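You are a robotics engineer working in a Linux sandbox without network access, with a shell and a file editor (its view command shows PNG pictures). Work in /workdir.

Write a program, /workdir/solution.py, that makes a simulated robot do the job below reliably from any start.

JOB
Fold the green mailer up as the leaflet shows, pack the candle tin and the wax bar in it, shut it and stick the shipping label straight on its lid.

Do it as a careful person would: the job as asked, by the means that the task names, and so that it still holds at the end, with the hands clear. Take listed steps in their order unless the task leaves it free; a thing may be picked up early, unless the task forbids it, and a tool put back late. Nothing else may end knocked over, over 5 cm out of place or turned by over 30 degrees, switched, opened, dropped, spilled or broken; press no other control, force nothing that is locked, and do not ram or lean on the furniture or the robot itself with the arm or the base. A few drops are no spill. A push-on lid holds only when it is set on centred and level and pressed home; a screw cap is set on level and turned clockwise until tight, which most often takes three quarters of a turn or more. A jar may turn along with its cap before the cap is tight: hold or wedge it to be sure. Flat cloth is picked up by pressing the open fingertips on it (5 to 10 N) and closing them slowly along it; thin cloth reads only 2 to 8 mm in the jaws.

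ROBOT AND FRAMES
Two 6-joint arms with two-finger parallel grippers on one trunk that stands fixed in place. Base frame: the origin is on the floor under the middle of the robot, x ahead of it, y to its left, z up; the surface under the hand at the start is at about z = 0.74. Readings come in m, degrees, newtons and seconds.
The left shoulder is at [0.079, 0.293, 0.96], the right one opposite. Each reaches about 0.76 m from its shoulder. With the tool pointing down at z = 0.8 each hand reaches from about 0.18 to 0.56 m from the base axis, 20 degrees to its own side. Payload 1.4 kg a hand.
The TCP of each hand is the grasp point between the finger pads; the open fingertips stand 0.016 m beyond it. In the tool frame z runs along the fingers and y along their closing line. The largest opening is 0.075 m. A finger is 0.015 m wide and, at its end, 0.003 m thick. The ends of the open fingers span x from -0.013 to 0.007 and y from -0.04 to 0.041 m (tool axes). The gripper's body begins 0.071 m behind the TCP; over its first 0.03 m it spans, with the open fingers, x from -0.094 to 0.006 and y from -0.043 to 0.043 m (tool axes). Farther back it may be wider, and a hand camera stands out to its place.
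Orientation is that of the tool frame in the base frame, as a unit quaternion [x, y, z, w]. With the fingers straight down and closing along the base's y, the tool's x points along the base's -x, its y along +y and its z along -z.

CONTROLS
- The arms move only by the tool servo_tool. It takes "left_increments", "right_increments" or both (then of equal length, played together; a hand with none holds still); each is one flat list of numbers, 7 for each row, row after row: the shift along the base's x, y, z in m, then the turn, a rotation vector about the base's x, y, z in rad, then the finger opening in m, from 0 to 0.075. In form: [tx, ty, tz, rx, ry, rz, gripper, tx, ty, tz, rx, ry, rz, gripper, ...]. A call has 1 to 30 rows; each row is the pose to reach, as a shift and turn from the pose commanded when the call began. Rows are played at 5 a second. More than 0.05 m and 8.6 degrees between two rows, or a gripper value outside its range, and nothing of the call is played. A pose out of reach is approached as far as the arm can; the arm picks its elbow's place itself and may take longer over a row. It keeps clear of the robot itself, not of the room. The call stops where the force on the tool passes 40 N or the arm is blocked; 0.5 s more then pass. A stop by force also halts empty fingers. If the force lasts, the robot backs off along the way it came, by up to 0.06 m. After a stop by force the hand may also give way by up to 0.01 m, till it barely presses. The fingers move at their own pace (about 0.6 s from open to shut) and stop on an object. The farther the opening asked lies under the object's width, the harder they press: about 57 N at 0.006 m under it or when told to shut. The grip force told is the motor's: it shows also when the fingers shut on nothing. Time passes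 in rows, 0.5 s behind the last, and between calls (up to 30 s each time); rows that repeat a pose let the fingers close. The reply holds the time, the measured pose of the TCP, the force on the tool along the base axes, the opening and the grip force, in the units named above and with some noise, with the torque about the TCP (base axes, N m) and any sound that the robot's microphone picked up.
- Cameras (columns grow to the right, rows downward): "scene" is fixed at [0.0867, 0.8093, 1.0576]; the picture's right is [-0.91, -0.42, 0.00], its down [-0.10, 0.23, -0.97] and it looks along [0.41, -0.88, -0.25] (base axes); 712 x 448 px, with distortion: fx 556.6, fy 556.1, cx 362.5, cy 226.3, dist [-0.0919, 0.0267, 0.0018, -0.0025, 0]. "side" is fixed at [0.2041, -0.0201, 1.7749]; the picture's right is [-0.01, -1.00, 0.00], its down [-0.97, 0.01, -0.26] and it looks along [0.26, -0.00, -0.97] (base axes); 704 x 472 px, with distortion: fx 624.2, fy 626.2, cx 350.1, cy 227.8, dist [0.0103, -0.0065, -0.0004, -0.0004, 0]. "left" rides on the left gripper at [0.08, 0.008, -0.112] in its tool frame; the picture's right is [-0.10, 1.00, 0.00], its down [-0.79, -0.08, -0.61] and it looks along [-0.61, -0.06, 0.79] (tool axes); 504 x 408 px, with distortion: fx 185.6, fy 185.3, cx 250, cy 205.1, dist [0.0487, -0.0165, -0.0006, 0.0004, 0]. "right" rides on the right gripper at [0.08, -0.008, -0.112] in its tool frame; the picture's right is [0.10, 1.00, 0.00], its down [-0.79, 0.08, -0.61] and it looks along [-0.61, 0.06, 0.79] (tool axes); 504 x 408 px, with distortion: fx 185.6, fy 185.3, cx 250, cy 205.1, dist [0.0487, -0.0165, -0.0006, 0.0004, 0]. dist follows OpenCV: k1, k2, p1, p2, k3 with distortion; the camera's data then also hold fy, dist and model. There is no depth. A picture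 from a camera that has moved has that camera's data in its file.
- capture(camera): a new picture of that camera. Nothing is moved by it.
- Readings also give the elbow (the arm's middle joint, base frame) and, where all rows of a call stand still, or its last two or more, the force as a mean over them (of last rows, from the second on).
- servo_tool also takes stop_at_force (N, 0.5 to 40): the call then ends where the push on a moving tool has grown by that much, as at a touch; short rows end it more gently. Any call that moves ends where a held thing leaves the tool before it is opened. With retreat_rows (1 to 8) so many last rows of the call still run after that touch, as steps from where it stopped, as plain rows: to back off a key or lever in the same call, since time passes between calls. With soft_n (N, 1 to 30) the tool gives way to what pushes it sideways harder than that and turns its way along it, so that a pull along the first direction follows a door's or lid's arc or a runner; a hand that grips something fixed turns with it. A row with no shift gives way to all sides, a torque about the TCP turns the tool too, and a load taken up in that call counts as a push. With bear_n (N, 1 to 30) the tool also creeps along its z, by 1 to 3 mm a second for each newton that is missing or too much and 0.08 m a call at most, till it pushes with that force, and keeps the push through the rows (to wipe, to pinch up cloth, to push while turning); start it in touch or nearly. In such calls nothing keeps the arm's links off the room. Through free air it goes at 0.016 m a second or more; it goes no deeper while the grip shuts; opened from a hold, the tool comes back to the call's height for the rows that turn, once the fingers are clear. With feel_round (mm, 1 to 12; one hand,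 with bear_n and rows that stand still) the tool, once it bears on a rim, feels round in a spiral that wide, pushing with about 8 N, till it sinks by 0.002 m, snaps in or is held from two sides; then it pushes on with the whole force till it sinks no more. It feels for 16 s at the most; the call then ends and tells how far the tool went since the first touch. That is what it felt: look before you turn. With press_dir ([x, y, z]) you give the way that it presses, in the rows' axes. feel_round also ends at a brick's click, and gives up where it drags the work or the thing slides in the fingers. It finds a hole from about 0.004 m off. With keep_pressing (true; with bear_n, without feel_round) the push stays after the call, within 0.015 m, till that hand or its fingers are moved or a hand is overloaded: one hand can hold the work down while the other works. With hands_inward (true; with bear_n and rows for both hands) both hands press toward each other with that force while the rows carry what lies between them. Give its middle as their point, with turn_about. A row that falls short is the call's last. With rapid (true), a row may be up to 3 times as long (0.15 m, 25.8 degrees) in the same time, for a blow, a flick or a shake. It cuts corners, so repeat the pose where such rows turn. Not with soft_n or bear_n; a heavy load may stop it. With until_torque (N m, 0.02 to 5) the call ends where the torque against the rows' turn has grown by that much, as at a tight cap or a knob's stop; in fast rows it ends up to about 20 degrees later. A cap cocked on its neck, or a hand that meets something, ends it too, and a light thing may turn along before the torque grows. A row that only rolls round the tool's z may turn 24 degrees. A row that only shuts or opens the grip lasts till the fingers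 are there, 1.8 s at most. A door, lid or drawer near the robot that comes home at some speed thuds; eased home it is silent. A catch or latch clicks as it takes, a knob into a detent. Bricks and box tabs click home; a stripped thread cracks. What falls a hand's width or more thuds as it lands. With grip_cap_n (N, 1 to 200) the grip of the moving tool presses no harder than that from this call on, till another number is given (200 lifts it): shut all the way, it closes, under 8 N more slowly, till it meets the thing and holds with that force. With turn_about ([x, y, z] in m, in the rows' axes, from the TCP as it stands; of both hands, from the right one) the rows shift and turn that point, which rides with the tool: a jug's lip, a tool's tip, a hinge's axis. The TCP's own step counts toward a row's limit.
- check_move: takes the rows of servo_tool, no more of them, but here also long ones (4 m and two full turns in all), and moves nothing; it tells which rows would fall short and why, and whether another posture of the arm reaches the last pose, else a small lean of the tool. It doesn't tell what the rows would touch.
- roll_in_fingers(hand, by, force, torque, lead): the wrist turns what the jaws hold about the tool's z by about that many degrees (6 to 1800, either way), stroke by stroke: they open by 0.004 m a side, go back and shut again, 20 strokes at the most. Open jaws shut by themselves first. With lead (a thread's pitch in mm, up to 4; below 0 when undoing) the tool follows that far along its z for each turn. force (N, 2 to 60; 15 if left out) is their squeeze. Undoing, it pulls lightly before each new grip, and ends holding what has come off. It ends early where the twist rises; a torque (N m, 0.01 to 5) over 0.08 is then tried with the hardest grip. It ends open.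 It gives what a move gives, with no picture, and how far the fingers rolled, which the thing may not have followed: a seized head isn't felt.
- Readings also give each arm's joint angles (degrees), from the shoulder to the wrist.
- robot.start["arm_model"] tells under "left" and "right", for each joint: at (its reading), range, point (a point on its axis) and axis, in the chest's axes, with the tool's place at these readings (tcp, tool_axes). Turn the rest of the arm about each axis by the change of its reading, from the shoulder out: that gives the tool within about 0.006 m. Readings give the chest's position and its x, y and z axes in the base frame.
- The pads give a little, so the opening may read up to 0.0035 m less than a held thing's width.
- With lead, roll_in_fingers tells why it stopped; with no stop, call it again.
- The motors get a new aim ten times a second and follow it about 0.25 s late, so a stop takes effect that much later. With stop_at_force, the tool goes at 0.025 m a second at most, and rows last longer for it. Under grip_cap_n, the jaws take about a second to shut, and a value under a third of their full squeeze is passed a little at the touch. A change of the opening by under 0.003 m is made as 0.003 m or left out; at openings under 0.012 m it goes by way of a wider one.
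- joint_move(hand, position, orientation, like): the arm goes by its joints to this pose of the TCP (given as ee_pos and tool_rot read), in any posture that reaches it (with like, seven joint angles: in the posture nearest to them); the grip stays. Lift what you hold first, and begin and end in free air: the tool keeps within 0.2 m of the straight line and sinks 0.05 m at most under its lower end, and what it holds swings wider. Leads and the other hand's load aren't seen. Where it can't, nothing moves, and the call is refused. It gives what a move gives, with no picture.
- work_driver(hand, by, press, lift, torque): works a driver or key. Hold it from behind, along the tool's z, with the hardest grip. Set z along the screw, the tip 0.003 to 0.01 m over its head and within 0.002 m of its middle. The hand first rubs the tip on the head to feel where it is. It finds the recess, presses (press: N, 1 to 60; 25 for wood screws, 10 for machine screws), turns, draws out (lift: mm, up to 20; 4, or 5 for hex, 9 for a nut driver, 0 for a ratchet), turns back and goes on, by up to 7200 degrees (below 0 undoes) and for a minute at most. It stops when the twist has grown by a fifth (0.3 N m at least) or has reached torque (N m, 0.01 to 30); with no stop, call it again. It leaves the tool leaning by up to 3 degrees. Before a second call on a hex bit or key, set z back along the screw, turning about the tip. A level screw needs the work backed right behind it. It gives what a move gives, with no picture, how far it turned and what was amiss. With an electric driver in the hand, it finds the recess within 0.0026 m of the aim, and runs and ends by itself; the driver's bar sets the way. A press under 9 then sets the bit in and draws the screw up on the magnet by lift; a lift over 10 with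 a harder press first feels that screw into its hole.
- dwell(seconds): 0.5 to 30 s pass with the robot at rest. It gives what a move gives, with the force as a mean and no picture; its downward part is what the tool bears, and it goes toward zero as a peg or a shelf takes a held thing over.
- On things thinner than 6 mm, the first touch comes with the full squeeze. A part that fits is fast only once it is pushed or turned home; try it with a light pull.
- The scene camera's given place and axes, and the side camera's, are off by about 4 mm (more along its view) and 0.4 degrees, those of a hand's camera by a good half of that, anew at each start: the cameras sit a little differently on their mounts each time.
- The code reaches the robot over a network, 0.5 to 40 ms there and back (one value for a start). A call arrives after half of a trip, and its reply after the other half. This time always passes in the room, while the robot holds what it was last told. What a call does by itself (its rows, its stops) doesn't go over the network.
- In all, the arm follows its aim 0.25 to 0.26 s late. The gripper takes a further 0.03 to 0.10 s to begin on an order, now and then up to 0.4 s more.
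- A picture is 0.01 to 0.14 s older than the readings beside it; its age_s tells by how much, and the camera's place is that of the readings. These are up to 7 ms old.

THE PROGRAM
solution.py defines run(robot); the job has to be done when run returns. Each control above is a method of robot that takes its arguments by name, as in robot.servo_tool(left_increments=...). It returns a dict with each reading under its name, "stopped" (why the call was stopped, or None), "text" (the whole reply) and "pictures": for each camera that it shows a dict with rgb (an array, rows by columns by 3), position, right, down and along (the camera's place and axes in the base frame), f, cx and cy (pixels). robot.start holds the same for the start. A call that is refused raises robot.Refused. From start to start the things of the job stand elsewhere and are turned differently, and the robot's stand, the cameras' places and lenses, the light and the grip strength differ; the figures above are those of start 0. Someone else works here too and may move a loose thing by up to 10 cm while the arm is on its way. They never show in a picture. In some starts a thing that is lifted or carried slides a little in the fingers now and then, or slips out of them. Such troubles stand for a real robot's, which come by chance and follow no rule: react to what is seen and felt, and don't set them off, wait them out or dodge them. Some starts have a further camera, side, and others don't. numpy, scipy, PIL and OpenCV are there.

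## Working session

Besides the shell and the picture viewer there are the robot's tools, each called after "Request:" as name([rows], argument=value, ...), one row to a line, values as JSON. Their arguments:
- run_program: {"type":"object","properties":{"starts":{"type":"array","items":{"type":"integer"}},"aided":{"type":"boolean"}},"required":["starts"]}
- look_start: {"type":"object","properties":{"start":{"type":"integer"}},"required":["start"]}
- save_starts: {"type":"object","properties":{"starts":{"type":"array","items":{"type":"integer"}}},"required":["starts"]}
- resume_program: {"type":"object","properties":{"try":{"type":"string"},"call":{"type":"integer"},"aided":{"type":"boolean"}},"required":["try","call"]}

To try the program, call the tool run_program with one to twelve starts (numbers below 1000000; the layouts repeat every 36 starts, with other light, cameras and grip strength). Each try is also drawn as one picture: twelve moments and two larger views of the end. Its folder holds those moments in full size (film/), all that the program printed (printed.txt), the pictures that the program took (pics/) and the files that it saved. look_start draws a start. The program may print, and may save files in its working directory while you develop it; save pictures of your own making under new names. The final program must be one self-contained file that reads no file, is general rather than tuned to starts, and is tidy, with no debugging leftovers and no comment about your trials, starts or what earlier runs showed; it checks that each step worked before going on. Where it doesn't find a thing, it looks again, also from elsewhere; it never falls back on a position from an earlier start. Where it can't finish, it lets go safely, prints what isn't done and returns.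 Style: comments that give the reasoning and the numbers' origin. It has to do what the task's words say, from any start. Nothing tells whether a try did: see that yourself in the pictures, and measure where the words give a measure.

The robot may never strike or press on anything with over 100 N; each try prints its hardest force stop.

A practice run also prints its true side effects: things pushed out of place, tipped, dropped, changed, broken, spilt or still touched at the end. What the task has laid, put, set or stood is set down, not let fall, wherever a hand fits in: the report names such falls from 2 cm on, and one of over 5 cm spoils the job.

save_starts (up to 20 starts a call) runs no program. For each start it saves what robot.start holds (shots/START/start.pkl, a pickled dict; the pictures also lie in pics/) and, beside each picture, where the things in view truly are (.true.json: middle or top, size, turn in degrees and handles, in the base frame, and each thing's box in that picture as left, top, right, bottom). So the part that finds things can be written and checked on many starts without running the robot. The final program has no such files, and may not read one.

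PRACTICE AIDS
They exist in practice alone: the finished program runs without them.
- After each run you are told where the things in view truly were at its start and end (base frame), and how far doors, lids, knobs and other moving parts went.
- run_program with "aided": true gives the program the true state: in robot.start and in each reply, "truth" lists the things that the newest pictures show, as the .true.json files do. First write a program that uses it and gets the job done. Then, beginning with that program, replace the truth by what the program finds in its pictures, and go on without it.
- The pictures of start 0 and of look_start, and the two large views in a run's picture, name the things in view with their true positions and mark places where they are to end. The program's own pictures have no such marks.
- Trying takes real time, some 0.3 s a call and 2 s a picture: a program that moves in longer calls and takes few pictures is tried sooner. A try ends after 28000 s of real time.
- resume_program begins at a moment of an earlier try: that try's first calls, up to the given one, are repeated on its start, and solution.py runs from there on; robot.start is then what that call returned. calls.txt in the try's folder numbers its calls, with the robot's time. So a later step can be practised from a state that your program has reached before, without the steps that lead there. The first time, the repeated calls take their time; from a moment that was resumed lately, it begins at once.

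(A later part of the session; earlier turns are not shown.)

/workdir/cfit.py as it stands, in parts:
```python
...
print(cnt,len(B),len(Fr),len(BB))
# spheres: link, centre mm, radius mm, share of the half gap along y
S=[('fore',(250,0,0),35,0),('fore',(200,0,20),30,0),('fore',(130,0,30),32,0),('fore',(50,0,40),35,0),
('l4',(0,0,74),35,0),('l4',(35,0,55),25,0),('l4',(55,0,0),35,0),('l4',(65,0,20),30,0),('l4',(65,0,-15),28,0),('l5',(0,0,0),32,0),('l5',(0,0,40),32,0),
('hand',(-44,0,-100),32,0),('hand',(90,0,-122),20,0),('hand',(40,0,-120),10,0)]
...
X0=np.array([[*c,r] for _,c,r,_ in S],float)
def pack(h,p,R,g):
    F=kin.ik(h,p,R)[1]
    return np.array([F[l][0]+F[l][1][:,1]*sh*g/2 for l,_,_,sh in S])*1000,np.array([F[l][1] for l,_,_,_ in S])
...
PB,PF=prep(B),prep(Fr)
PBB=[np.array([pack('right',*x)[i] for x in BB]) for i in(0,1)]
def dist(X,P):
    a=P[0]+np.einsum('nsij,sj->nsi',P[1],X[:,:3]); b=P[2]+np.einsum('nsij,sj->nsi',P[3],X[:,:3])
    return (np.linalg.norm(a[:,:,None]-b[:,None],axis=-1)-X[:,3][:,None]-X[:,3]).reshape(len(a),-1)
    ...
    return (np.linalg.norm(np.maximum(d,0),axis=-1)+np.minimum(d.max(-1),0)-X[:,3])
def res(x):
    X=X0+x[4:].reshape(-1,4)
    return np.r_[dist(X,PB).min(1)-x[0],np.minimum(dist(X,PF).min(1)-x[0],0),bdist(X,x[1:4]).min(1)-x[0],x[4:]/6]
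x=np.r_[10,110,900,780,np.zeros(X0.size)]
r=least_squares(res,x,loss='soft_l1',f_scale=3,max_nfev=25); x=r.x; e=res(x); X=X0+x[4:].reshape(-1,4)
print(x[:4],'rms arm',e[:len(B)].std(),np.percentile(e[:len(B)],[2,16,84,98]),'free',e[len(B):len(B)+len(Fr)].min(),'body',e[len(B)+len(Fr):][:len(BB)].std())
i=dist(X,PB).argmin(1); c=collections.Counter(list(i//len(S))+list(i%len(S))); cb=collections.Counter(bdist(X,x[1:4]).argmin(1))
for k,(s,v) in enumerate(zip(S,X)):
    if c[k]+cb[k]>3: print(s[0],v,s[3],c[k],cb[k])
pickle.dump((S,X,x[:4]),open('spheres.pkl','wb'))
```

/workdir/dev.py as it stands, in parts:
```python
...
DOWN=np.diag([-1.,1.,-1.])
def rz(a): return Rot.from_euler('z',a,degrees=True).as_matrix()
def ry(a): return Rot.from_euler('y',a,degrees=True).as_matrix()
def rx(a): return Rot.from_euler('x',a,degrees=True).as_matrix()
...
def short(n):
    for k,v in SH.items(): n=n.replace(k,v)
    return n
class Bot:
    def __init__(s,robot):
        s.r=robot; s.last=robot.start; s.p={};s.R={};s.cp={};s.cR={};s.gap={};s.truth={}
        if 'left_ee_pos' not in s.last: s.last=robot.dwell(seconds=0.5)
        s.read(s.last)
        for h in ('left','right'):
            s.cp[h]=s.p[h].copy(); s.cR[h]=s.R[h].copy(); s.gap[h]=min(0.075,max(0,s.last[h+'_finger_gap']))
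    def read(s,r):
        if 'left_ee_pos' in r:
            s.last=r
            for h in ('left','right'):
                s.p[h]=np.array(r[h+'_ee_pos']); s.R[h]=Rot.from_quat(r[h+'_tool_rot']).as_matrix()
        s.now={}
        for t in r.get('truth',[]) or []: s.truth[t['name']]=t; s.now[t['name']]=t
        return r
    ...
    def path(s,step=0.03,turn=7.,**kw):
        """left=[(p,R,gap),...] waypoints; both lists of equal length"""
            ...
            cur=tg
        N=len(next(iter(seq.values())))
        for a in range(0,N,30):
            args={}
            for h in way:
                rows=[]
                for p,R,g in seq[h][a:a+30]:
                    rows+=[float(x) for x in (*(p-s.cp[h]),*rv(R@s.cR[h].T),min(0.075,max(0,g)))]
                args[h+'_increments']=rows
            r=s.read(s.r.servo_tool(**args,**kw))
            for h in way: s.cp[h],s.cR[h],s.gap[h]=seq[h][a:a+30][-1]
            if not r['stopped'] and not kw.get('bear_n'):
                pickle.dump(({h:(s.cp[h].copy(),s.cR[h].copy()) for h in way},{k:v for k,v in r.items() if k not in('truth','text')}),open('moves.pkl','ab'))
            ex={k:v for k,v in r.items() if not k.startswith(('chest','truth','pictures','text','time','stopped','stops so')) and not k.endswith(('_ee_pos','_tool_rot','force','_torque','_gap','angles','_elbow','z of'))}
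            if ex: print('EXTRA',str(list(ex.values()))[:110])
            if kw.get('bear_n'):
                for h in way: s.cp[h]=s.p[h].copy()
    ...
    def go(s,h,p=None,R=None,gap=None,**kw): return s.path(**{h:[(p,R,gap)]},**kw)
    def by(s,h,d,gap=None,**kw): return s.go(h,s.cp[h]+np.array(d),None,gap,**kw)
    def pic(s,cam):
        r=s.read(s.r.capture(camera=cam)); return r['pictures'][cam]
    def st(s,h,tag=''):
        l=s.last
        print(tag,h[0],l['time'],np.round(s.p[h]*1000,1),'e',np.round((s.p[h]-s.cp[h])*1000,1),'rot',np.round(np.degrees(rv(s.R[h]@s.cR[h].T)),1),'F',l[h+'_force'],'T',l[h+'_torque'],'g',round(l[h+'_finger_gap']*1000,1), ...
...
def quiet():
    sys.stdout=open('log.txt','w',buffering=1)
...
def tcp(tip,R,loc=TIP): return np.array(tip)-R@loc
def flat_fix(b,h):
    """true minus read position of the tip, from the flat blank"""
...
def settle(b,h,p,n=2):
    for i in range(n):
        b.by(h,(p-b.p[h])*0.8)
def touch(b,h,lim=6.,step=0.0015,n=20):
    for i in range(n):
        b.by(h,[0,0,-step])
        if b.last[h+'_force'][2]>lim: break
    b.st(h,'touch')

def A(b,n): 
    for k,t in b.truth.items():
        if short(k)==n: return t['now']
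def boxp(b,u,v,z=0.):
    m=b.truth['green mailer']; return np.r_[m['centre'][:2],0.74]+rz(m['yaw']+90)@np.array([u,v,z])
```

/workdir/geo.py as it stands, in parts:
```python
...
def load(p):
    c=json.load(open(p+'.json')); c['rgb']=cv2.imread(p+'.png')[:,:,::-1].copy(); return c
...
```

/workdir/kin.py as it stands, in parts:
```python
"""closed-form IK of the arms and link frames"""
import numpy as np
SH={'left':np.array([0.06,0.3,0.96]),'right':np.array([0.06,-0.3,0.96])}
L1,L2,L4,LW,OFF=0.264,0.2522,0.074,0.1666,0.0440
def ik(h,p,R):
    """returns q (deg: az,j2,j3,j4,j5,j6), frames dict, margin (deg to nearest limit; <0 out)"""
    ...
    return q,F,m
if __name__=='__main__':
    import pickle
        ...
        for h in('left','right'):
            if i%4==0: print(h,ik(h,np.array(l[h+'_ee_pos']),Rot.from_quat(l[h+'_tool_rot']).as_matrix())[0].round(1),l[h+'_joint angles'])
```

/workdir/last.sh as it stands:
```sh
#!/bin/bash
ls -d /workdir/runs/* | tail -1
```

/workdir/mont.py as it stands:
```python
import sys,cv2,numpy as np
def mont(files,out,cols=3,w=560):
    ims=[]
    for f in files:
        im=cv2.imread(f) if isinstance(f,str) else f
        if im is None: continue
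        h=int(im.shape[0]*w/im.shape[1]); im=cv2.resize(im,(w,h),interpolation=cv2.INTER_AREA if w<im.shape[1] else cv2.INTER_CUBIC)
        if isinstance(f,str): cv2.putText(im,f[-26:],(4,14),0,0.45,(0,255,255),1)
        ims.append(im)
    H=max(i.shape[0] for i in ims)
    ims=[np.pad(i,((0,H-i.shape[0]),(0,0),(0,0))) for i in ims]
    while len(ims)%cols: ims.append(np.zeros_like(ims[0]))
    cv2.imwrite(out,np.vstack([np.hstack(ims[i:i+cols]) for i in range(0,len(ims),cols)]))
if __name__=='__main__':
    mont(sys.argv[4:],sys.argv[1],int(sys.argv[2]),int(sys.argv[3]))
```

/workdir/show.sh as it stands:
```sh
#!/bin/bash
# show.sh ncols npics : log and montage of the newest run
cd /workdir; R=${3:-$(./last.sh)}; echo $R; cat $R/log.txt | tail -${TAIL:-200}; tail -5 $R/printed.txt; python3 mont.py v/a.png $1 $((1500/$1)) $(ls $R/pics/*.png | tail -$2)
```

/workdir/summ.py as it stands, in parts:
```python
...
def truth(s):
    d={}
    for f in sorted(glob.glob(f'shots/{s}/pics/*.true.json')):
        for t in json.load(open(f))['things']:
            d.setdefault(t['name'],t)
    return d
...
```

```bash
cd /workdir; python3 - <<'E'
s=open('cfit.py').read()
s=s.replace("x[4:]/6]","x[4:]/3,(x[:4]-[10,110,900,780])/[3,5,20,20]]").replace("max_nfev=25","max_nfev=40,x_scale=5")
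s=s.replace("x=np.r_[10,110","a=PBB[0]+np.einsum('nsij,sj->nsi',PBB[1],X0[:,:3]);k=(a[...,0]-X0[:,3]+1000*(a[...,2]-X0[:,3]>900)).argmin(1);o=np.array([[j,*a[i,j],a[i,j,0]-X0[j,3]] for i,j in enumerate(k)])\nfor j in set(k): print(j,S[j],(k==j).sum(),np.percentile(o[k==j,4],[10,50,90]),np.percentile(o[k==j,3],[10,50,90]))\nprint(np.percentile(dist(X0,PB).min(1),[5,25,50,75,95]))\nx=np.r_[10,110")
open('cfit.py','w').write(s)
E
python3 cfit.py | tail -n +2
```

```text
9 ('l5', (0, 0, 0), 32, 0) 29 [133.  145.  157.6] [882.3 903.9 925.2]
10 ('l5', (0, 0, 40), 32, 0) 3 [151.  152.5 160.2] [905.1 909.2 910.3]
12 ('hand', (90, 0, -122), 20, 0) 144 [ 82.9 151.4 160.1] [806.7 862.2 904. ]
14 ('hand', (-10, 28, -68), 18, 0) 5 [171.2 172.3 174.3] [822.6 856.5 859.7]
15 ('hand', (-78, 28, -68), 18, 0) 10 [168.9 172.3 174.2] [821.7 852.2 867. ]
17 ('hand', (-10, 12, -45), 13, 1) 4 [155.7 158.1 158.5] [794.9 811.6 828.6]
18 ('hand', (-82, 12, -50), 13, 1) 13 [153.3 155.4 158.4] [806.4 830.  843.9]
20 ('hand', (0, 2, 8), 7, 1) 1 [151.9 151.9 151.9] [808.9 808.9 808.9]
22 ('hand', (-10, -28, -68), 18, 0) 1 [173. 173. 173.] [860. 860. 860.]
28 ('hand', (0, -2, 8), 7, -1) 1 [156.9 156.9 156.9] [791. 791. 791.]
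[-29.1 -15.7  -8.6   3.   14. ]
[-11.7 336.7 817.8 813.2] rms arm 3.6832714690308843 [-8.4 -2.6  3.  10.4] free -4.751502544302358 body 1.762586224493739
fore [259.   -2.3   0.2  52.9] 0 23 0
l4 [51.9 -1.9  2.9 39.4] 0 25 0
l4 [71.5 -2.3 11.5 40.6] 0 91 0
l4 [76.9 -2.2 -8.8 29.8] 0 32 0
l5 [ 0.6  3.9  4.1 37.2] 0 10 0
hand [-44.    1.  -99.1  11.5] 0 2 5
hand [  95.    -3.1 -132.6   11.3] 0 12 7
hand [ 47.7   1.5 -96.3  11.5] 0 3 8
hand [-15.1  42.  -85.7  12.6] 0 11 11
hand [-89.7  43.4 -71.5  13.3] 0 24 9
hand [-31.4  25.4 -67.5  12.1] 0 2 22
hand [ -2.4  15.  -43.2  10.1] 1 7 9
hand [-70.2  35.  -34.8  11.1] 1 6 20
hand [-44.   23.8 -21.1  12.6] 1 7 18
hand [22.7  3.5 22.2 14.4] 1 10 1
hand [-16.8  14.1 -17.2  11.9] 1 1 14
hand [  5.8 -26.1 -68.3  12. ] 0 2 28
hand [-99.  -49.3 -67.5  12.3] 0 24 4
hand [-41.6 -29.  -66.7  11.3] 0 4 10
hand [ -5.7  -8.4 -42.6  10.5] -1 1 11
hand [-78.6 -14.7 -55.4  10.5] -1 6 11
hand [-40.7  -6.4 -32.9  10.8] -1 5 5
hand [-12.   -8.6   9.7   9.6] -1 6 1
hand [ -8.3   6.  -20.   11.9] -1 6 17
```

```bash
cd /workdir
python3 - <<'E'
s=open('cfit.py').read()
s=s[:s.index('def res(x)')]+'''
def res(x):
    X=X0+x.reshape(-1,4)
    return np.r_[dist(X,PB).min(1),np.minimum(dist(X,PF).min(1),0),x/W]
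W=np.array([[1.5 if l=='hand' else 6]*4 for l,_,_,_ in S]).ravel()
x=np.zeros(X0.size)
x=least_squares(res,x,max_nfev=40,x_scale=5).x; e=res(x); X=X0+x.reshape(-1,4)
print('rms arm',e[:len(B)].std(),np.percentile(e[:len(B)],[2,16,84,98]),'free',e[len(B):len(B)+len(Fr)].min())
i=dist(X,PB).argmin(1); c=collections.Counter(list(i//len(S))+list(i%len(S)))
for k,(s,v) in enumerate(zip(S,X)):
    if c[k]>3: print(s[0],v,s[3],c[k])
pickle.dump((S,X),open('spheres.pkl','wb'))
'''
open('cfit.py','w').write(s)
E
python3 cfit.py | tail -n +2
cat > solution.py <<'E'
import sys; sys.path.insert(0,'/workdir')
from dev import *
def run(robot):
    quiet()
    b=Bot(robot); h='right'
    RL=rx(-8)@rz(-30)@DOWN
    b.path(left=[(tcp(boxp(b,0.085,0.0,0.05),RL),RL,0.003)],right=[(boxp(b,-0.13,-0.13,0.12),rz(60)@DOWN,0.07)])
    b.go('left',tcp(boxp(b,0.085,0.0,0.004),RL))
    touch(b,'left',16)
    G=0.04
    for side,lean,pre,up in [(s,l,p,u) for s in(20,) for l in(3,12) for p in(0.005,0.010) for u in(0.,0.002)]+[(-8,l,p,0.001) for l in(3,12) for p in(0.005,0.010)]:
        RR=ry(-lean)@rx(side)@rz(90)@DOWN
        loc=np.array([0.006*np.sign(side),G/2,0.016])
        if RR[0,1]>0: loc[1]*=-1
        b.go(h,tcp(boxp(b,-0.122,-0.03,0.015),RR,loc),RR,G)
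        if up==0 and pre==0.005 or side<0: d=flat_fix(b,h)
        P0=tcp(boxp(b,-0.1135,-0.03,0.005),RR,loc)-d
        b.go(h,P0); settle(b,h,P0,1)
        for i in range(20):
            b.by(h,[0,0,-0.001])
            if b.last[h+'_force'][2]>5.5: break
        z0=b.p[h][2]; x0=b.p[h][0]
        for i in range(12):
            b.by(h,[0.002,0,up*(i==0)])
            if (b.p[h]-b.cp[h])[0]<-pre-0.002 and i>2: break
        s='side %d lean %d pre %.0f up %.0f: dx %.1f dz %.1f lag %.1f Fz %.1f |'%(side,lean,pre*1e3,up*1e3,(b.p[h][0]-x0)*1e3,(b.p[h][2]-z0)*1e3,(b.p[h]-b.cp[h])[0]*1e3,b.last[h+'_force'][2])
        for k in range(4):
            b.by(h,[0.0003,0,0.004],step=0.0021)
            s+=' dx%.1f dz%.1f F%.1f B%.1f;'%((b.p[h][0]-x0)*1e3,(b.p[h][2]-z0)*1e3,A(b,'F'),A(b,'B'))
        print(s,b.truth['green mailer']['centre'])
        b.by(h,[-0.025,0,0.0])
    b.pic(h);b.pic('scene')
E
```

```text
rms arm 4.068511789985696 [-7.4 -3.5  2.9 11.4] free -5.56941034570135
l4 [ 3.  -1.  77.4 48.7] 0 17
l4 [55.2  1.1 -4.2 30.5] 0 18
l4 [73.  -2.1 19.3 31. ] 0 40
l4 [74.5 -1.9 -8.6 29.2] 0 89
l5 [ 4.9  0.9 -2.3 32.2] 0 8
l5 [ 6.2  0.4 15.5 31. ] 0 12
hand [  91.4   -0.4 -122.8    9.3] 0 16
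hand [ -7.1  35.6 -62.4   9.4] 0 4
hand [-81.8  35.6 -64.3   8.7] 0 16
hand [ -9.2  10.8 -52.3   7.4] 1 7
hand [-88.1   9.6 -49.5   5.5] 1 16
hand [ -5.3   2.8 -14.7   7. ] 1 6
hand [ -7.9 -28.9 -73.6   8.4] 0 4
hand [-84.2 -36.5 -74.5  10. ] 0 19
hand [-85.1  -6.6 -48.2   7.7] -1 22
hand [-40.1  -8.5 -33.7   4.4] -1 5
```

Request:
run_program(starts=[0], aided=true)

```text
start 0: the program ran to its end; ended at 246 s after 326 calls; force stops 0; side effects: none; picture: runs/023_start0/film.png
truly, at the start (base frame, m): green mailer middle [0.432, -0.019, 0.741], turned -91.0 degrees; candle tin middle [0.351, 0.291, 0.75], turned -88.0 degrees; green mailer inside top [0.436, -0.02, 0.743], turned -91.0 degrees; wax bar middle [0.488, 0.309, 0.749], turned -94.0 degrees; shipping label middle [0.538, -0.319, 0.815], turned -87.0 degrees; green mailer right front ear middle [0.354, -0.128, 0.741], turned to -0.0 degrees (shut 90.0, open 0.0); green mailer front wall middle [0.354, -0.018, 0.741], turned to 0.0 degrees (shut 90.0, open 0.0); green mailer left inner wall middle [0.435, 0.174, 0.741], turned to -0.0 degrees (shut 90.0, open 0.0); green mailer left front ear middle [0.358, 0.092, 0.741], turned to -0.0 degrees (shut 90.0, open 0.0); green mailer left wall top middle [0.435, 0.14, 0.741], turned to -0.0 degrees (shut 90.0, open 0.0); green mailer left outer wall middle [0.434, 0.106, 0.741], turned to -0.0 degrees (shut 90.0, open 0.0); green mailer right outer wall middle [0.43, -0.144, 0.741], turned to -0.0 degrees (shut 90.0, open 0.0); green mailer right wall top middle [0.43, -0.179, 0.741], turned to -0.0 degrees (shut 90.0, open 0.0); green mailer right inner wall middle [0.429, -0.213, 0.741], turned to -0.0 degrees (shut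 90.0, open 0.0); green mailer left back ear middle [0.51, 0.089, 0.741], turned to 0.0 degrees (shut 90.0, open 0.0); green mailer right back ear middle [0.507, -0.131, 0.741], turned to 0.0 degrees (shut 90.0, open 0.0)
truly, at the end (base frame, m): green mailer middle [0.487, -0.033, 0.742], turned -88.0 degrees; candle tin middle [0.351, 0.291, 0.75], turned -88.0 degrees; green mailer inside top [0.491, -0.033, 0.743], turned -88.0 degrees; wax bar middle [0.488, 0.309, 0.749], turned -94.0 degrees; shipping label middle [0.538, -0.319, 0.815], turned -87.0 degrees; green mailer left outer wall middle [0.482, 0.092, 0.742], turned to 0.0 degrees (shut 90.0, open 0.0); green mailer front wall middle [0.409, -0.036, 0.742], turned to -0.0 degrees (shut 90.0, open 0.0); green mailer left front ear middle [0.406, 0.074, 0.742], turned to 0.0 degrees (shut 90.0, open 0.0); green mailer left wall top middle [0.48, 0.126, 0.742], turned to 0.0 degrees (shut 90.0, open 0.0); green mailer right front ear middle [0.415, -0.146, 0.742], turned to 0.0 degrees (shut 90.0, open 0.0); green mailer left back ear middle [0.559, 0.08, 0.742], turned to -0.0 degrees (shut 90.0, open 0.0); green mailer back wall middle [0.565, -0.03, 0.742], turned to 0.0 degrees (shut 90.0, open 0.0); green mailer left inner wall middle [0.479, 0.16, 0.742], turned to 0.0 degrees (shut 90.0, open 0.0); green mailer right outer wall middle [0.492, -0.158, 0.742], turned to 0.0 degrees (shut 90.0, open 0.0); green mailer left lid wing middle [0.636, 0.078, 0.742], turned to -0.0 degrees (shut 90.0, open 0.0); green mailer right wall top middle [0.494, -0.193, 0.742], turned to -0.0 degrees (shut 90.0, open 0.0)
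truly, parts that move: green mailer right front ear turns from 90 (shut) to 0 (open) degrees: -0 at the start, -0 to -0 on the way, 0 at the end; green mailer front wall turns from 90 (shut) to 0 (open) degrees: 0 at the start, 0 to 0.1 on the way, -0 at the end; green mailer left inner wall turns from 90 (shut) to 0 (open) degrees: -0 at the start, -0 to -0 on the way, 0 at the end; green mailer left front ear turns from 90 (shut) to 0 (open) degrees: -0 at the start, -0 to -0 on the way, 0 at the end; green mailer left wall top turns from 90 (shut) to 0 (open) degrees: -0 at the start, -0 to -0 on the way, 0 at the end; green mailer left outer wall turns from 90 (shut) to 0 (open) degrees: -0 at the start, -0 to 0.1 on the way, 0 at the end; green mailer right outer wall turns from 90 (shut) to 0 (open) degrees: -0 at the start, -0 to 0.1 on the way, 0 at the end; green mailer right wall top turns from 90 (shut) to 0 (open) degrees: -0 at the start, -0 to -0 on the way, -0 at the end
```

```bash
cd /workdir; ./show.sh 2 2
```

```text
/workdir/runs/023_start0
EXTRA ['row 9 (row 9: joint 4 at its end (1 is at the shoulder); short by 0.022 m and 2.0 degrees)']
touch l 17.8 [474.1  33.5 769.8] e [-42.9  51.8  40. ] rot [2.3 0.2 8.1] F [1.2, -0.3, 1.8] T [0.04, 0.03, 0.01] g 2.0 0.0  |432 -19 741 y-91 t0
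fix right 105 0.09 [ -2.0311 -10.6032   1.4798] [-0.8778  0.5562 -2.3141]
side 20 lean 3 pre 5 up 0: dx 3.6 dz 0.3 lag -8.7 Fz 14.5 | dx5.1 dz1.5 F-0.0 B0.0; dx12.0 dz2.7 F-0.0 B0.0; dx15.4 dz6.2 F-0.0 B0.0; dx15.9 dz10.2 F-0.0 B0.0; [0.434, -0.019, 0.742]
side 20 lean 3 pre 5 up 2: dx 2.4 dz 0.6 lag -7.2 Fz 7.4 | dx7.4 dz1.8 F-0.0 B-0.0; dx11.6 dz4.0 F-0.0 B-0.0; dx13.4 dz8.3 F-0.0 B-0.0; dx13.2 dz12.1 F-0.0 B-0.0; [0.434, -0.019, 0.742]
side 20 lean 3 pre 10 up 0: dx 3.4 dz 0.3 lag -12.2 Fz 14.1 | dx5.2 dz1.6 F-0.0 B0.0; dx16.4 dz3.4 F-0.0 B-0.0; dx19.2 dz6.1 F-0.0 B-0.0; dx19.7 dz9.7 F-0.0 B-0.0; [0.434, -0.019, 0.742]
side 20 lean 3 pre 10 up 2: dx 12.2 dz 0.9 lag -9.2 Fz 6.1 | dx14.8 dz1.8 F-0.0 B0.0; dx23.7 dz4.0 F-0.0 B-0.0; dx25.0 dz8.4 F-0.0 B-0.0; dx25.9 dz12.7 F-0.0 B-0.0; [0.438, -0.019, 0.742]
fix right 97 0.1 [ -4.0308 -10.8666  -1.0329] [-0.3691  0.6983 -1.8013]
side 20 lean 12 pre 5 up 0: dx 2.7 dz -1.3 lag -7.5 Fz 10.5 | dx3.0 dz-0.3 F-0.0 B-0.0; dx5.2 dz2.1 F-0.0 B0.0; dx10.8 dz7.4 F-0.0 B0.0; dx13.4 dz13.3 F-0.0 B0.0; [0.439, -0.019, 0.742]
side 20 lean 12 pre 5 up 2: dx 14.9 dz -1.2 lag -6.9 Fz 5.0 | dx19.1 dz1.0 F-0.0 B0.1; dx20.1 dz3.1 F-0.0 B0.1; dx20.9 dz7.6 F-0.0 B0.2; dx21.2 dz11.7 F-0.0 B0.5; [0.454, -0.023, 0.748]
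side 20 lean 12 pre 10 up 0: dx 12.0 dz -1.5 lag -8.5 Fz 8.6 | dx16.8 dz0.1 F-0.0 B0.0; dx19.1 dz3.2 F-0.0 B0.0; dx23.3 dz7.3 F-0.0 B0.0; dx24.6 dz11.4 F-0.0 B0.0; [0.468, -0.028, 0.742]
side 20 lean 12 pre 10 up 2: dx 20.3 dz 0.4 lag -1.7 Fz 2.3 | dx21.1 dz1.7 F-0.0 B0.1; dx21.3 dz4.5 F-0.0 B0.1; dx21.4 dz7.5 F-0.0 B0.1; dx21.6 dz11.4 F0.0 B0.8; [0.483, -0.033, 0.747]
EXTRA ['row 5 (row 5: the arm would meet the other arm; short by 0.006 m and 8.0 degrees)']
fix right 82 0.13 [-2.4342 -7.9989  1.9025] [-0.7043 -0.2449 -2.6684]
EXTRA ['row 1 (row 1: the arm would meet the other arm; short by 0.018 m and 0.0 degrees)']
side -8 lean 3 pre 5 up 1: dx 2.7 dz -0.7 lag -17.2 Fz 7.0 | dx4.5 dz0.4 F-0.0 B0.1; dx5.8 dz1.4 F-0.0 B0.1; dx6.1 dz4.8 F0.0 B0.1; dx5.8 dz6.7 F0.0 B0.1; [0.484, -0.033, 0.745]
fix right 108 0.14 [-3.4328 -7.6721  1.1895] [-0.8633 -0.1669 -2.765 ]
side -8 lean 3 pre 10 up 1: dx 3.0 dz -0.1 lag -18.1 Fz 5.1 | dx3.5 dz0.3 F-0.0 B-0.0; dx4.9 dz1.5 F-0.0 B0.0; dx5.0 dz4.4 F-0.0 B0.0; dx5.0 dz5.7 F-0.0 B0.0; [0.484, -0.033, 0.744]
fix right 145 0.11 [-3.8442 -7.4624  2.0089] [-0.5357  0.1099 -2.7937]
side -8 lean 12 pre 5 up 1: dx 1.7 dz -0.6 lag -18.7 Fz 7.7 | dx2.8 dz0.4 F0.0 B0.0; dx4.3 dz2.1 F0.0 B0.1; dx4.4 dz6.0 F0.0 B0.1; dx4.4 dz10.2 F0.0 B0.1; [0.487, -0.033, 0.747]
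fix right 146 0.15 [-4.5048 -7.2678  3.2253] [-0.4343  0.3366 -2.8423]
side -8 lean 12 pre 10 up 1: dx 1.9 dz -0.2 lag -18.3 Fz 6.7 | dx3.4 dz1.5 F-0.0 B0.0; dx5.8 dz3.1 F-0.0 B0.0; dx7.6 dz5.9 F-0.0 B0.0; dx8.9 dz10.8 F-0.0 B0.0; [0.487, -0.033, 0.742]
```

```bash
cd /workdir; cat >> kin.py <<'E'
E
cat > dry.py <<'E'
"""dry run: follows the commands exactly and reports reach and collision margins"""
import sys,pickle,numpy as np,kin,summ,dev
from scipy.spatial.transform import Rotation as Rot
S,X=pickle.load(open('/workdir/spheres.pkl','rb'))
X=X.copy(); X[:,3]=np.maximum(X[:,3],[12 if s[0]=='hand' and abs(s[1][2])>40 else 0 for s in S])
def spheres(h,p,R,g):
    q,F,m=kin.ik(h,p,R)
    return np.array([F[l][0]+F[l][1]@(c[:3]/1000+[0,sh*g/2,0]) for (l,_,_,sh),c in zip(S,X)]),q,m
RAD=X[:,3]/1000
from cfit0 import X0
def margins(st):
    a,qa,ma=spheres('left',*st['left']); b,qb,mb=spheres('right',*st['right'])
    arm=(np.linalg.norm(a[:,None]-b,axis=-1)-RAD[:,None]-RAD).min()*1000
    r0=X0[:,3]/1000
    body=[(np.maximum(c[:,0]-r0-0.152,0.80-c[:,2]-r0)).min()*1000 for c in(a,b)]
    return dict(jl=ma,jr=mb,arm=arm,bl=body[0],br=body[1]),qa,qb
class Fake:
    class Refused(Exception): pass
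    def __init__(s,n):
        s.start=pickle.load(open(f'/workdir/shots/{n}/start.pkl','rb')); s.start['truth']=list(summ.truth(n).values()); s.n=0
        s.st={h:(np.array(s.start[h+'_ee_pos']),Rot.from_quat(s.start[h+'_tool_rot']).as_matrix(),0.075) for h in('left','right')}
    def rep(s):
        r=dict(s.start); r['stopped']=None
        for h,(p,R,g) in s.st.items():
            r[h+'_ee_pos']=list(p); r[h+'_tool_rot']=Rot.from_matrix(R).as_quat(); r[h+'_finger_gap']=g; r[h+'_force']=[0,0,30 if (p+R[:,2]*0.016)[2]<0.744 else 0]
        r.pop('arm_model'); return r
    def servo_tool(s,**kw):
        s.n+=1; st0=dict(s.st); worst={}
        rows={h:np.reshape(kw[h+'_increments'],(-1,7)) for h in s.st if h+'_increments' in kw}
        for i in range(len(next(iter(rows.values())))):
            for h,r in rows.items(): s.st[h]=(st0[h][0]+r[i,:3],Rot.from_rotvec(r[i,3:6]).as_matrix()@st0[h][1],r[i,6])
            m,qa,qb=margins(s.st)
            for k,v in m.items():
                if v<4 and v<worst.get(k,(9,))[0]: worst[k]=(round(v),i,(qa if k=='jl' else qb).round().tolist() if k[0]=='j' else '')
        if worst: print('DRY call',s.n,'line',[f.f_lineno for f in frames() if f.f_code.co_filename.endswith('solution.py')],worst,file=sys.stderr)
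        return s.rep()
    def dwell(s,**kw): return s.rep()
    def capture(s,camera): return s.rep()
def frames():
    f=sys._getframe()
    while f: yield f; f=f.f_back
if __name__=='__main__':
    import os; os.chdir('/workdir'); dev.flat_fix=lambda b,h:np.zeros(3); dev.A=lambda b,n:0.
    f=Fake(int(sys.argv[1])); import solution; os.chdir('/tmp'); solution.run(f); print('calls',f.n,file=sys.stderr)
E
python3 - <<'E'
s=open('/workdir/cfit.py').read()
open('/workdir/cfit0.py','w').write('import numpy as np\n'+s[s.index('# spheres'):s.index('def pack')])
E
sed -i "s/RL=rx(-8)@rz(-30)@DOWN/RL=rx(-14)@ry(-8)@rz(-30)@DOWN/; s/0.085,0.0,0.05/0.06,0.0,0.05/; s/0.085,0.0,0.004/0.06,0.0,0.004/" solution.py; python3 dry.py 0 2>&1 | awk 'NR<12 || NR%10==0' | cut -c1-150
```

```text
DRY call 1 line [7] {'br': (-1, 9, '')}
DRY call 2 line [8] {'br': (-1, 0, '')}
DRY call 3 line [9] {'br': (-1, 0, '')}
DRY call 4 line [15] {'br': (1, 0, '')}
DRY call 104 line [15] {'br': (1, 1, '')}
DRY call 132 line [15] {'br': (1, 0, '')}
DRY call 160 line [15] {'br': (1, 0, '')}
DRY call 188 line [15] {'br': (1, 0, '')}
DRY call 234 line [28] {'arm': (4, 1, '')}
DRY call 235 line [28] {'arm': (1, 1, '')}
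DRY call 236 line [28] {'arm': (-3, 1, '')}
DRY call 286 line [28] {'arm': (-5, 1, '')}
```

View /workdir/v/a.png

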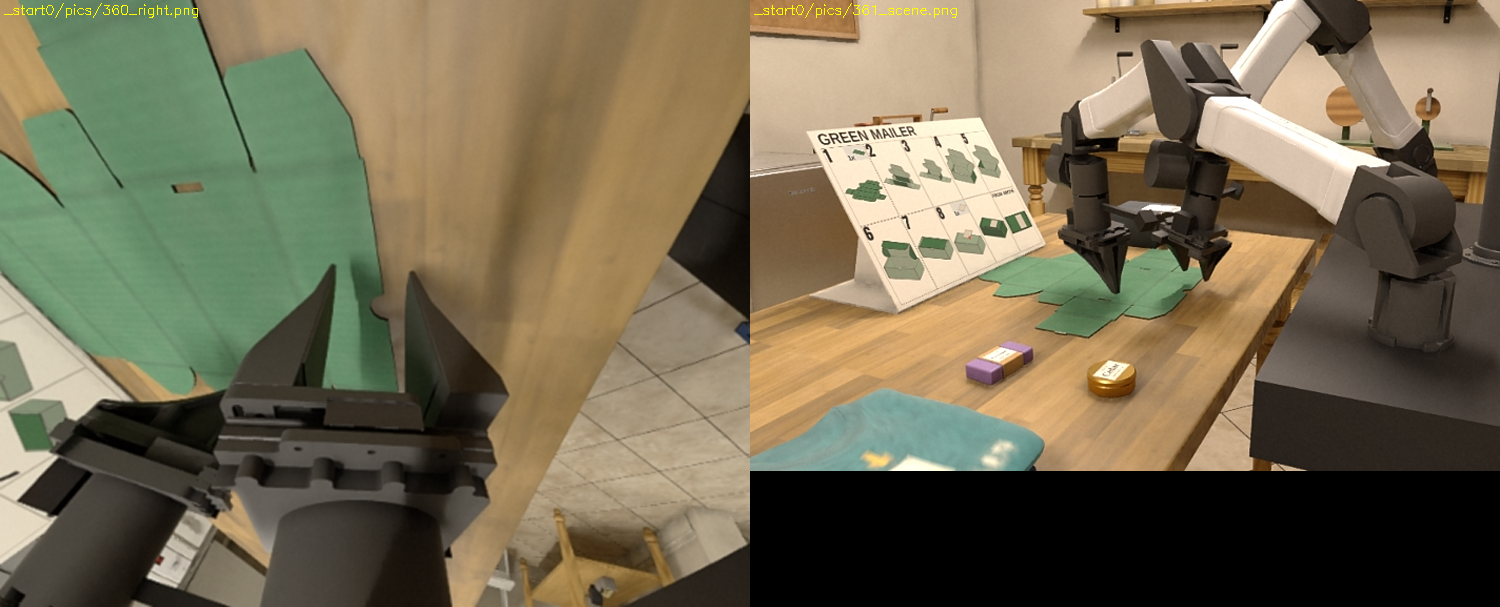

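```bash
cd /workdir; sed -i "s/body=\[(np.maximum(c\[:,0\]-r0-0.152,0.80-c\[:,2\]-r0))/body=[(np.maximum(c[:,0]-r0-0.152,c[:,2]-r0-0.9))/" dry.py; python3 - <<'E'
s=open('solution.py').read()
import re
s=re.sub(r"for side,lean,pre,up in .*","for side,lean,pre,up in [(s,l,p,u) for s in(20,) for l in(12,22) for p in(0.004,0.009) for u in(0.001,0.002)]+[(s,l,0.006,0.0015) for s in(8,32) for l in(12,22)]:",s)
s=s.replace("if up==0 and pre==0.005 or side<0:","if up==0.001 and pre==0.004 or side!=20:")
s=s.replace("F%.1f B%.1f;'%((b.p[h][0]-x0)*1e3,(b.p[h][2]-z0)*1e3,A(b,'F'),A(b,'B'))","F%.1f z%.0f;'%((b.p[h][0]-x0)*1e3,(b.p[h][2]-z0)*1e3,A(b,'F'),b.truth['green mailer front wall']['centre'][2]*1000)")
open('solution.py','w').write(s)
E
python3 dry.py 0 2>&1 | awk 'NR<6 || NR%10==0' | cut -c1-150
```

```text
calls 356
```

Request:
run_program(starts=[0], aided=true)

```text
start 0: the program ran to its end; ended at 182 s after 237 calls; force stops 0; side effects: sp mailer back is still touched; picture: runs/024_start0/film.png
truly, at the start (base frame, m): green mailer middle [0.432, -0.019, 0.741], turned -91.0 degrees; candle tin middle [0.351, 0.291, 0.75], turned -88.0 degrees; green mailer inside top [0.436, -0.02, 0.743], turned -91.0 degrees; wax bar middle [0.488, 0.309, 0.749], turned -94.0 degrees; shipping label middle [0.538, -0.319, 0.815], turned -87.0 degrees; green mailer right front ear middle [0.354, -0.128, 0.741], turned to -0.0 degrees (shut 90.0, open 0.0); green mailer front wall middle [0.354, -0.018, 0.741], turned to 0.0 degrees (shut 90.0, open 0.0); green mailer left inner wall middle [0.435, 0.174, 0.741], turned to -0.0 degrees (shut 90.0, open 0.0); green mailer left front ear middle [0.358, 0.092, 0.741], turned to -0.0 degrees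 (shut 90.0, open 0.0); green mailer left wall top middle [0.435, 0.14, 0.741], turned to -0.0 degrees (shut 90.0, open 0.0); green mailer left outer wall middle [0.434, 0.106, 0.741], turned to -0.0 degrees (shut 90.0, open 0.0); green mailer right outer wall middle [0.43, -0.144, 0.741], turned to -0.0 degrees (shut 90.0, open 0.0); green mailer right wall top middle [0.43, -0.179, 0.741], turned to -0.0 degrees (shut 90.0, open 0.0); green mailer right inner wall middle [0.429, -0.213, 0.741], turned to -0.0 degrees (shut 90.0, open 0.0); green mailer left back ear middle [0.51, 0.089, 0.741], turned to 0.0 degrees (shut 90.0, open 0.0); green mailer right back ear middle [0.507, -0.131, 0.741], turned to 0.0 degrees (shut 90.0, open 0.0)
truly, at the end (base frame, m): green mailer middle [0.434, -0.022, 0.742], turned -91.0 degrees; candle tin middle [0.351, 0.291, 0.75], turned -88.0 degrees; green mailer inside top [0.438, -0.022, 0.743], turned -91.0 degrees; wax bar middle [0.488, 0.309, 0.749], turned -94.0 degrees; shipping label middle [0.538, -0.319, 0.815], turned -87.0 degrees; green mailer back wall middle [0.512, -0.023, 0.741], turned to -0.0 degrees (shut 90.0, open 0.0); green mailer front wall middle [0.356, -0.021, 0.742], turned to 1.2 degrees (shut 90.0, open 0.0); green mailer right front ear middle [0.357, -0.132, 0.742], turned to -0.0 degrees (shut 90.0, open 0.0); green mailer left back ear middle [0.512, 0.087, 0.742], turned to 0.0 degrees (shut 90.0, open 0.0); green mailer lid middle [0.589, -0.024, 0.741], turned to 0.0 degrees (shut 90.0, open 0.0); green mailer left outer wall middle [0.436, 0.103, 0.742], turned to 0.7 degrees (shut 90.0, open 0.0); green mailer right back ear middle [0.509, -0.133, 0.742], turned to 0.0 degrees (shut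 90.0, open 0.0); green mailer left lid wing middle [0.589, 0.081, 0.742], turned to 0.0 degrees (shut 90.0, open 0.0); green mailer left front ear middle [0.359, 0.089, 0.742], turned to -0.0 degrees (shut 90.0, open 0.0); green mailer right outer wall middle [0.433, -0.147, 0.742], turned to 0.7 degrees (shut 90.0, open 0.0); green mailer left wall top middle [0.436, 0.137, 0.742], turned to -0.0 degrees (shut 90.0, open 0.0)
truly, parts that move: green mailer right front ear turns from 90 (shut) to 0 (open) degrees: -0 at the start, -0 to -0 on the way, -0 at the end; green mailer front wall turns from 90 (shut) to 0 (open) degrees: 0 at the start, 0 to 1.4 on the way, 1.2 at the end; green mailer left inner wall turns from 90 (shut) to 0 (open) degrees: -0 at the start, -0 to -0 on the way, -0 at the end; green mailer left front ear turns from 90 (shut) to 0 (open) degrees: -0 at the start, -0 to -0 on the way, -0 at the end; green mailer left wall top turns from 90 (shut) to 0 (open) degrees: -0 at the start, -0 to -0 on the way, -0 at the end; green mailer left outer wall turns from 90 (shut) to 0 (open) degrees: -0 at the start, -0 to 0.8 on the way, 0.7 at the end; green mailer right outer wall turns from 90 (shut) to 0 (open) degrees: -0 at the start, -0 to 0.7 on the way, 0.7 at the end; green mailer right wall top turns from 90 (shut) to 0 (open) degrees: -0 at the start, -0 to -0 on the way, -0 at the end
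```

```bash
cd /workdir; ./show.sh 2 2
```

```text
/workdir/runs/024_start0
touch l 8.5 [484.8 -12.9 759.9] e [-5.   3.3 11. ] rot [0.6 1.3 0.5] F [2.7, 0.9, 17.1] T [0.2, 0.09, -0.02] g 2.0 0.0  |432 -20 742 y-91 t0
fix right 90 0.1 [ -2.3944 -11.5415   0.3707] [-0.5038  0.4721 -2.3947]
side 20 lean 12 pre 4 up 1: dx 2.9 dz -0.9 lag -6.7 Fz 10.3 | dx3.4 dz0.0 F-0.0 z742; dx4.7 dz2.3 F-0.0 z742; dx5.0 dz7.0 F0.3 z746; dx5.0 dz10.6 F0.9 z749; [0.432, -0.02, 0.744]
side 20 lean 12 pre 4 up 2: dx 5.2 dz -0.3 lag -6.3 Fz 5.5 | dx6.2 dz0.9 F0.9 z743; dx6.2 dz3.0 F0.9 z744; dx6.7 dz7.3 F0.9 z747; dx6.6 dz11.0 F1.1 z750; [0.433, -0.02, 0.744]
side 20 lean 12 pre 9 up 1: dx 3.1 dz -1.2 lag -12.7 Fz 8.4 | dx7.1 dz0.6 F1.1 z742; dx7.4 dz2.4 F1.1 z743; dx7.2 dz7.2 F1.1 z747; dx7.7 dz11.1 F1.1 z750; [0.433, -0.02, 0.744]
side 20 lean 12 pre 9 up 2: dx 4.5 dz -0.7 lag -11.2 Fz 6.1 | dx4.9 dz0.0 F1.0 z742; dx5.1 dz2.8 F1.0 z744; dx5.4 dz6.2 F1.0 z747; dx5.7 dz10.3 F1.1 z750; [0.433, -0.021, 0.744]
fix right 91 0.14 [ -3.5706 -12.8728  -1.0515] [-0.1589  0.5889 -2.0674]
side 20 lean 22 pre 4 up 1: dx 1.7 dz -0.5 lag -7.5 Fz 13.3 | dx2.0 dz0.5 F1.2 z742; dx4.6 dz3.6 F1.2 z743; dx4.6 dz7.0 F1.2 z746; dx4.9 dz10.1 F1.2 z749; [0.433, -0.021, 0.744]
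side 20 lean 22 pre 4 up 2: dx 4.0 dz -0.4 lag -6.2 Fz 2.8 | dx4.3 dz1.0 F0.7 z742; dx4.4 dz4.7 F0.7 z745; dx4.8 dz8.7 F0.7 z748; dx5.5 dz12.7 F1.4 z751; [0.433, -0.021, 0.745]
side 20 lean 22 pre 9 up 1: dx 4.5 dz -1.8 lag -11.5 Fz 16.7 | dx4.9 dz-0.8 F1.0 z742; dx5.6 dz0.3 F1.0 z742; dx5.7 dz2.8 F1.0 z744; dx5.9 dz7.4 F1.0 z748; [0.434, -0.021, 0.744]
side 20 lean 22 pre 9 up 2: dx 6.8 dz -1.0 lag -12.3 Fz 11.1 | dx7.2 dz0.0 F-0.0 z742; dx8.0 dz2.4 F-0.0 z743; dx7.5 dz6.2 F0.1 z746; dx7.7 dz9.8 F0.8 z749; [0.434, -0.022, 0.744]
fix right 79 0.16 [-3.4326 -8.4145 -1.1122] [ 0.0509 -0.1684 -2.2159]
side 8 lean 12 pre 6 up 2: dx 2.7 dz -0.6 lag -8.1 Fz 5.0 | dx4.3 dz0.4 F1.0 z742; dx4.4 dz2.2 F1.0 z743; dx4.6 dz6.3 F1.0 z747; dx5.0 dz10.2 F1.0 z750; [0.434, -0.022, 0.744]
fix right 104 0.2 [ -2.8569 -10.1388  -1.0072] [-0.3021 -0.1731 -2.3875]
side 8 lean 22 pre 6 up 2: dx 5.0 dz -0.3 lag -8.9 Fz 6.7 | dx5.6 dz0.4 F0.9 z742; dx5.9 dz3.0 F0.9 z744; dx6.0 dz6.4 F0.9 z746; dx6.3 dz11.1 F1.1 z750; [0.434, -0.022, 0.744]
fix right 94 0.11 [ -3.9277 -10.2284  -2.1377] [-0.3326  0.8999 -2.2196]
side 32 lean 12 pre 6 up 2: dx 3.4 dz -0.6 lag -8.7 Fz 9.1 | dx4.1 dz0.3 F1.0 z742; dx4.3 dz3.6 F1.0 z744; dx4.6 dz7.0 F1.0 z747; dx5.1 dz11.1 F1.2 z750; [0.434, -0.022, 0.745]
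fix right 90 0.06 [ -4.2718 -14.1053  -0.1365] [-0.5299  1.0508 -2.1685]
side 32 lean 22 pre 6 up 2: dx 5.6 dz -1.0 lag -9.2 Fz 11.7 | dx5.8 dz0.0 F0.4 z742; dx6.4 dz2.3 F0.4 z743; dx6.3 dz6.2 F0.4 z746; dx6.7 dz10.8 F1.1 z750; [0.434, -0.022, 0.744]
```

```bash
cd /workdir
cat >> dev.py <<'E'

SG={'left':1,'right':-1}
def tool(h,side=0,fwd=0,yaw=0):
    s=SG[h]; return ry(-fwd)@rx(-s*side)@rz(-s*yaw)@DOWN
class Fr:
    """box frame from the truth, flat on the table"""
    def __init__(s,b,d):
        m=b.truth['green mailer']; s.o=np.r_[m['centre'][:2],0.74]; s.Y=rz(m['yaw']+90); s.d=d
    def __call__(s,h,uvz,R,gap,loc=(0,0,16)):
        R=s.Y@R; loc=np.array(loc,float)/1000
        return (s.o+s.Y@np.array(uvz,float)/1000-R@loc-s.d[h],R,gap/1000)
def sn(a): return np.sin(np.radians(a))
def cs(a): return np.cos(np.radians(a))
def land(b,h,w,n=1):
    b.path(**{h:[w]}); settle(b,h,w[0],n)
def look(b):
    b.pic('scene'); b.pic('side')
E
cat > solution.py <<'E'
import sys; sys.path.insert(0,'/workdir')
from dev import *
def run(robot):
    quiet()
    b=Bot(robot); R,L='right','left'; d={R:np.zeros(3),L:np.zeros(3)}; f=Fr(b,d)
    TL=tool(L,25,0,30); TR=tool(R,20,15,90); G=40; V=-40
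    b.path(left=[f(L,(36,10,50),TL,3)],right=[f(R,(-122,V,20),TR,G,(6,G/2,16))])
    d[L]=flat_fix(b,L); d[R]=flat_fix(b,R)
    land(b,L,f(L,(36,10,8),TL,3)); touch(b,L,14); f=Fr(b,d)
    loc=(6,-G/2*np.sign(TR[0,1]),16)
    land(b,R,f(R,(-114,V,5),TR,G,loc)); touch(b,R,5.5,0.001)
    b.by(R,[0.002,0,0.0015])
    for i in range(8):
        b.by(R,[0.002,0,0])
        if (b.p[R]-b.cp[R])[0]<-0.008 and i>1: break
    b.st(R,'pre')
    c=b.cp[R].copy()
    def arc(t,r=63.5): return (c+np.array([63.5-r*cs(t),0,r*sn(t)])/1000,)
    for ts in ((2,4,6,8,11,14),(18,22,26,30),(35,40,45)):
        b.path(right=[arc(t) for t in ts]); b.st(R,'lift%d'%ts[-1])
    b.path(right=[arc(50,58),arc(54,52),arc(58,46),arc(62,42)]); b.st(R,'slide')
    look(b)
    f=Fr(b,d)
    def wall(t,g=0,r=38,up=0): return f(R,(-46-r*cs(t),V,1.5+r*sn(t)+up),tool(R,20,90-t,90),g,(6,0,16))
    b.path(right=[wall(75,12),wall(75,0)]); b.st(R,'grip')
    b.by(L,[0,0.03,0.08]); b.st(R,'alone')
    b.path(right=[wall(t) for t in (85,95,105,115)]); b.st(R,'over')
    b.path(right=[wall(t) for t in (100,85,68)]); b.st(R,'back')
    b.path(right=[wall(68,up=38)]); look(b); b.st(R,'up')
    print({short(k):t['centre'] for k,t in b.truth.items()}); print(d)
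E
python3 dry.py 0 2>&1 | cut -c1-170
```

```text
DRY call 33 line [27] {'arm': (-9, 6, '')}
DRY call 34 line [28] {'arm': (-9, 0, '')}
Traceback (most recent call last):
  File "/workdir/dry.py", line 44, in <module>
    f=Fake(int(sys.argv[1])); import solution; os.chdir('/tmp'); solution.run(f); print('calls',f.n,file=sys.stderr)
                                                                 ~~~~~~~~~~~~^^^
  File "/workdir/solution.py", line 30, in run
    print({short(k):t['centre'] for k,t in b.truth.items()}); print(d)
                    ~^^^^^^^^^^
KeyError: 'centre'
```

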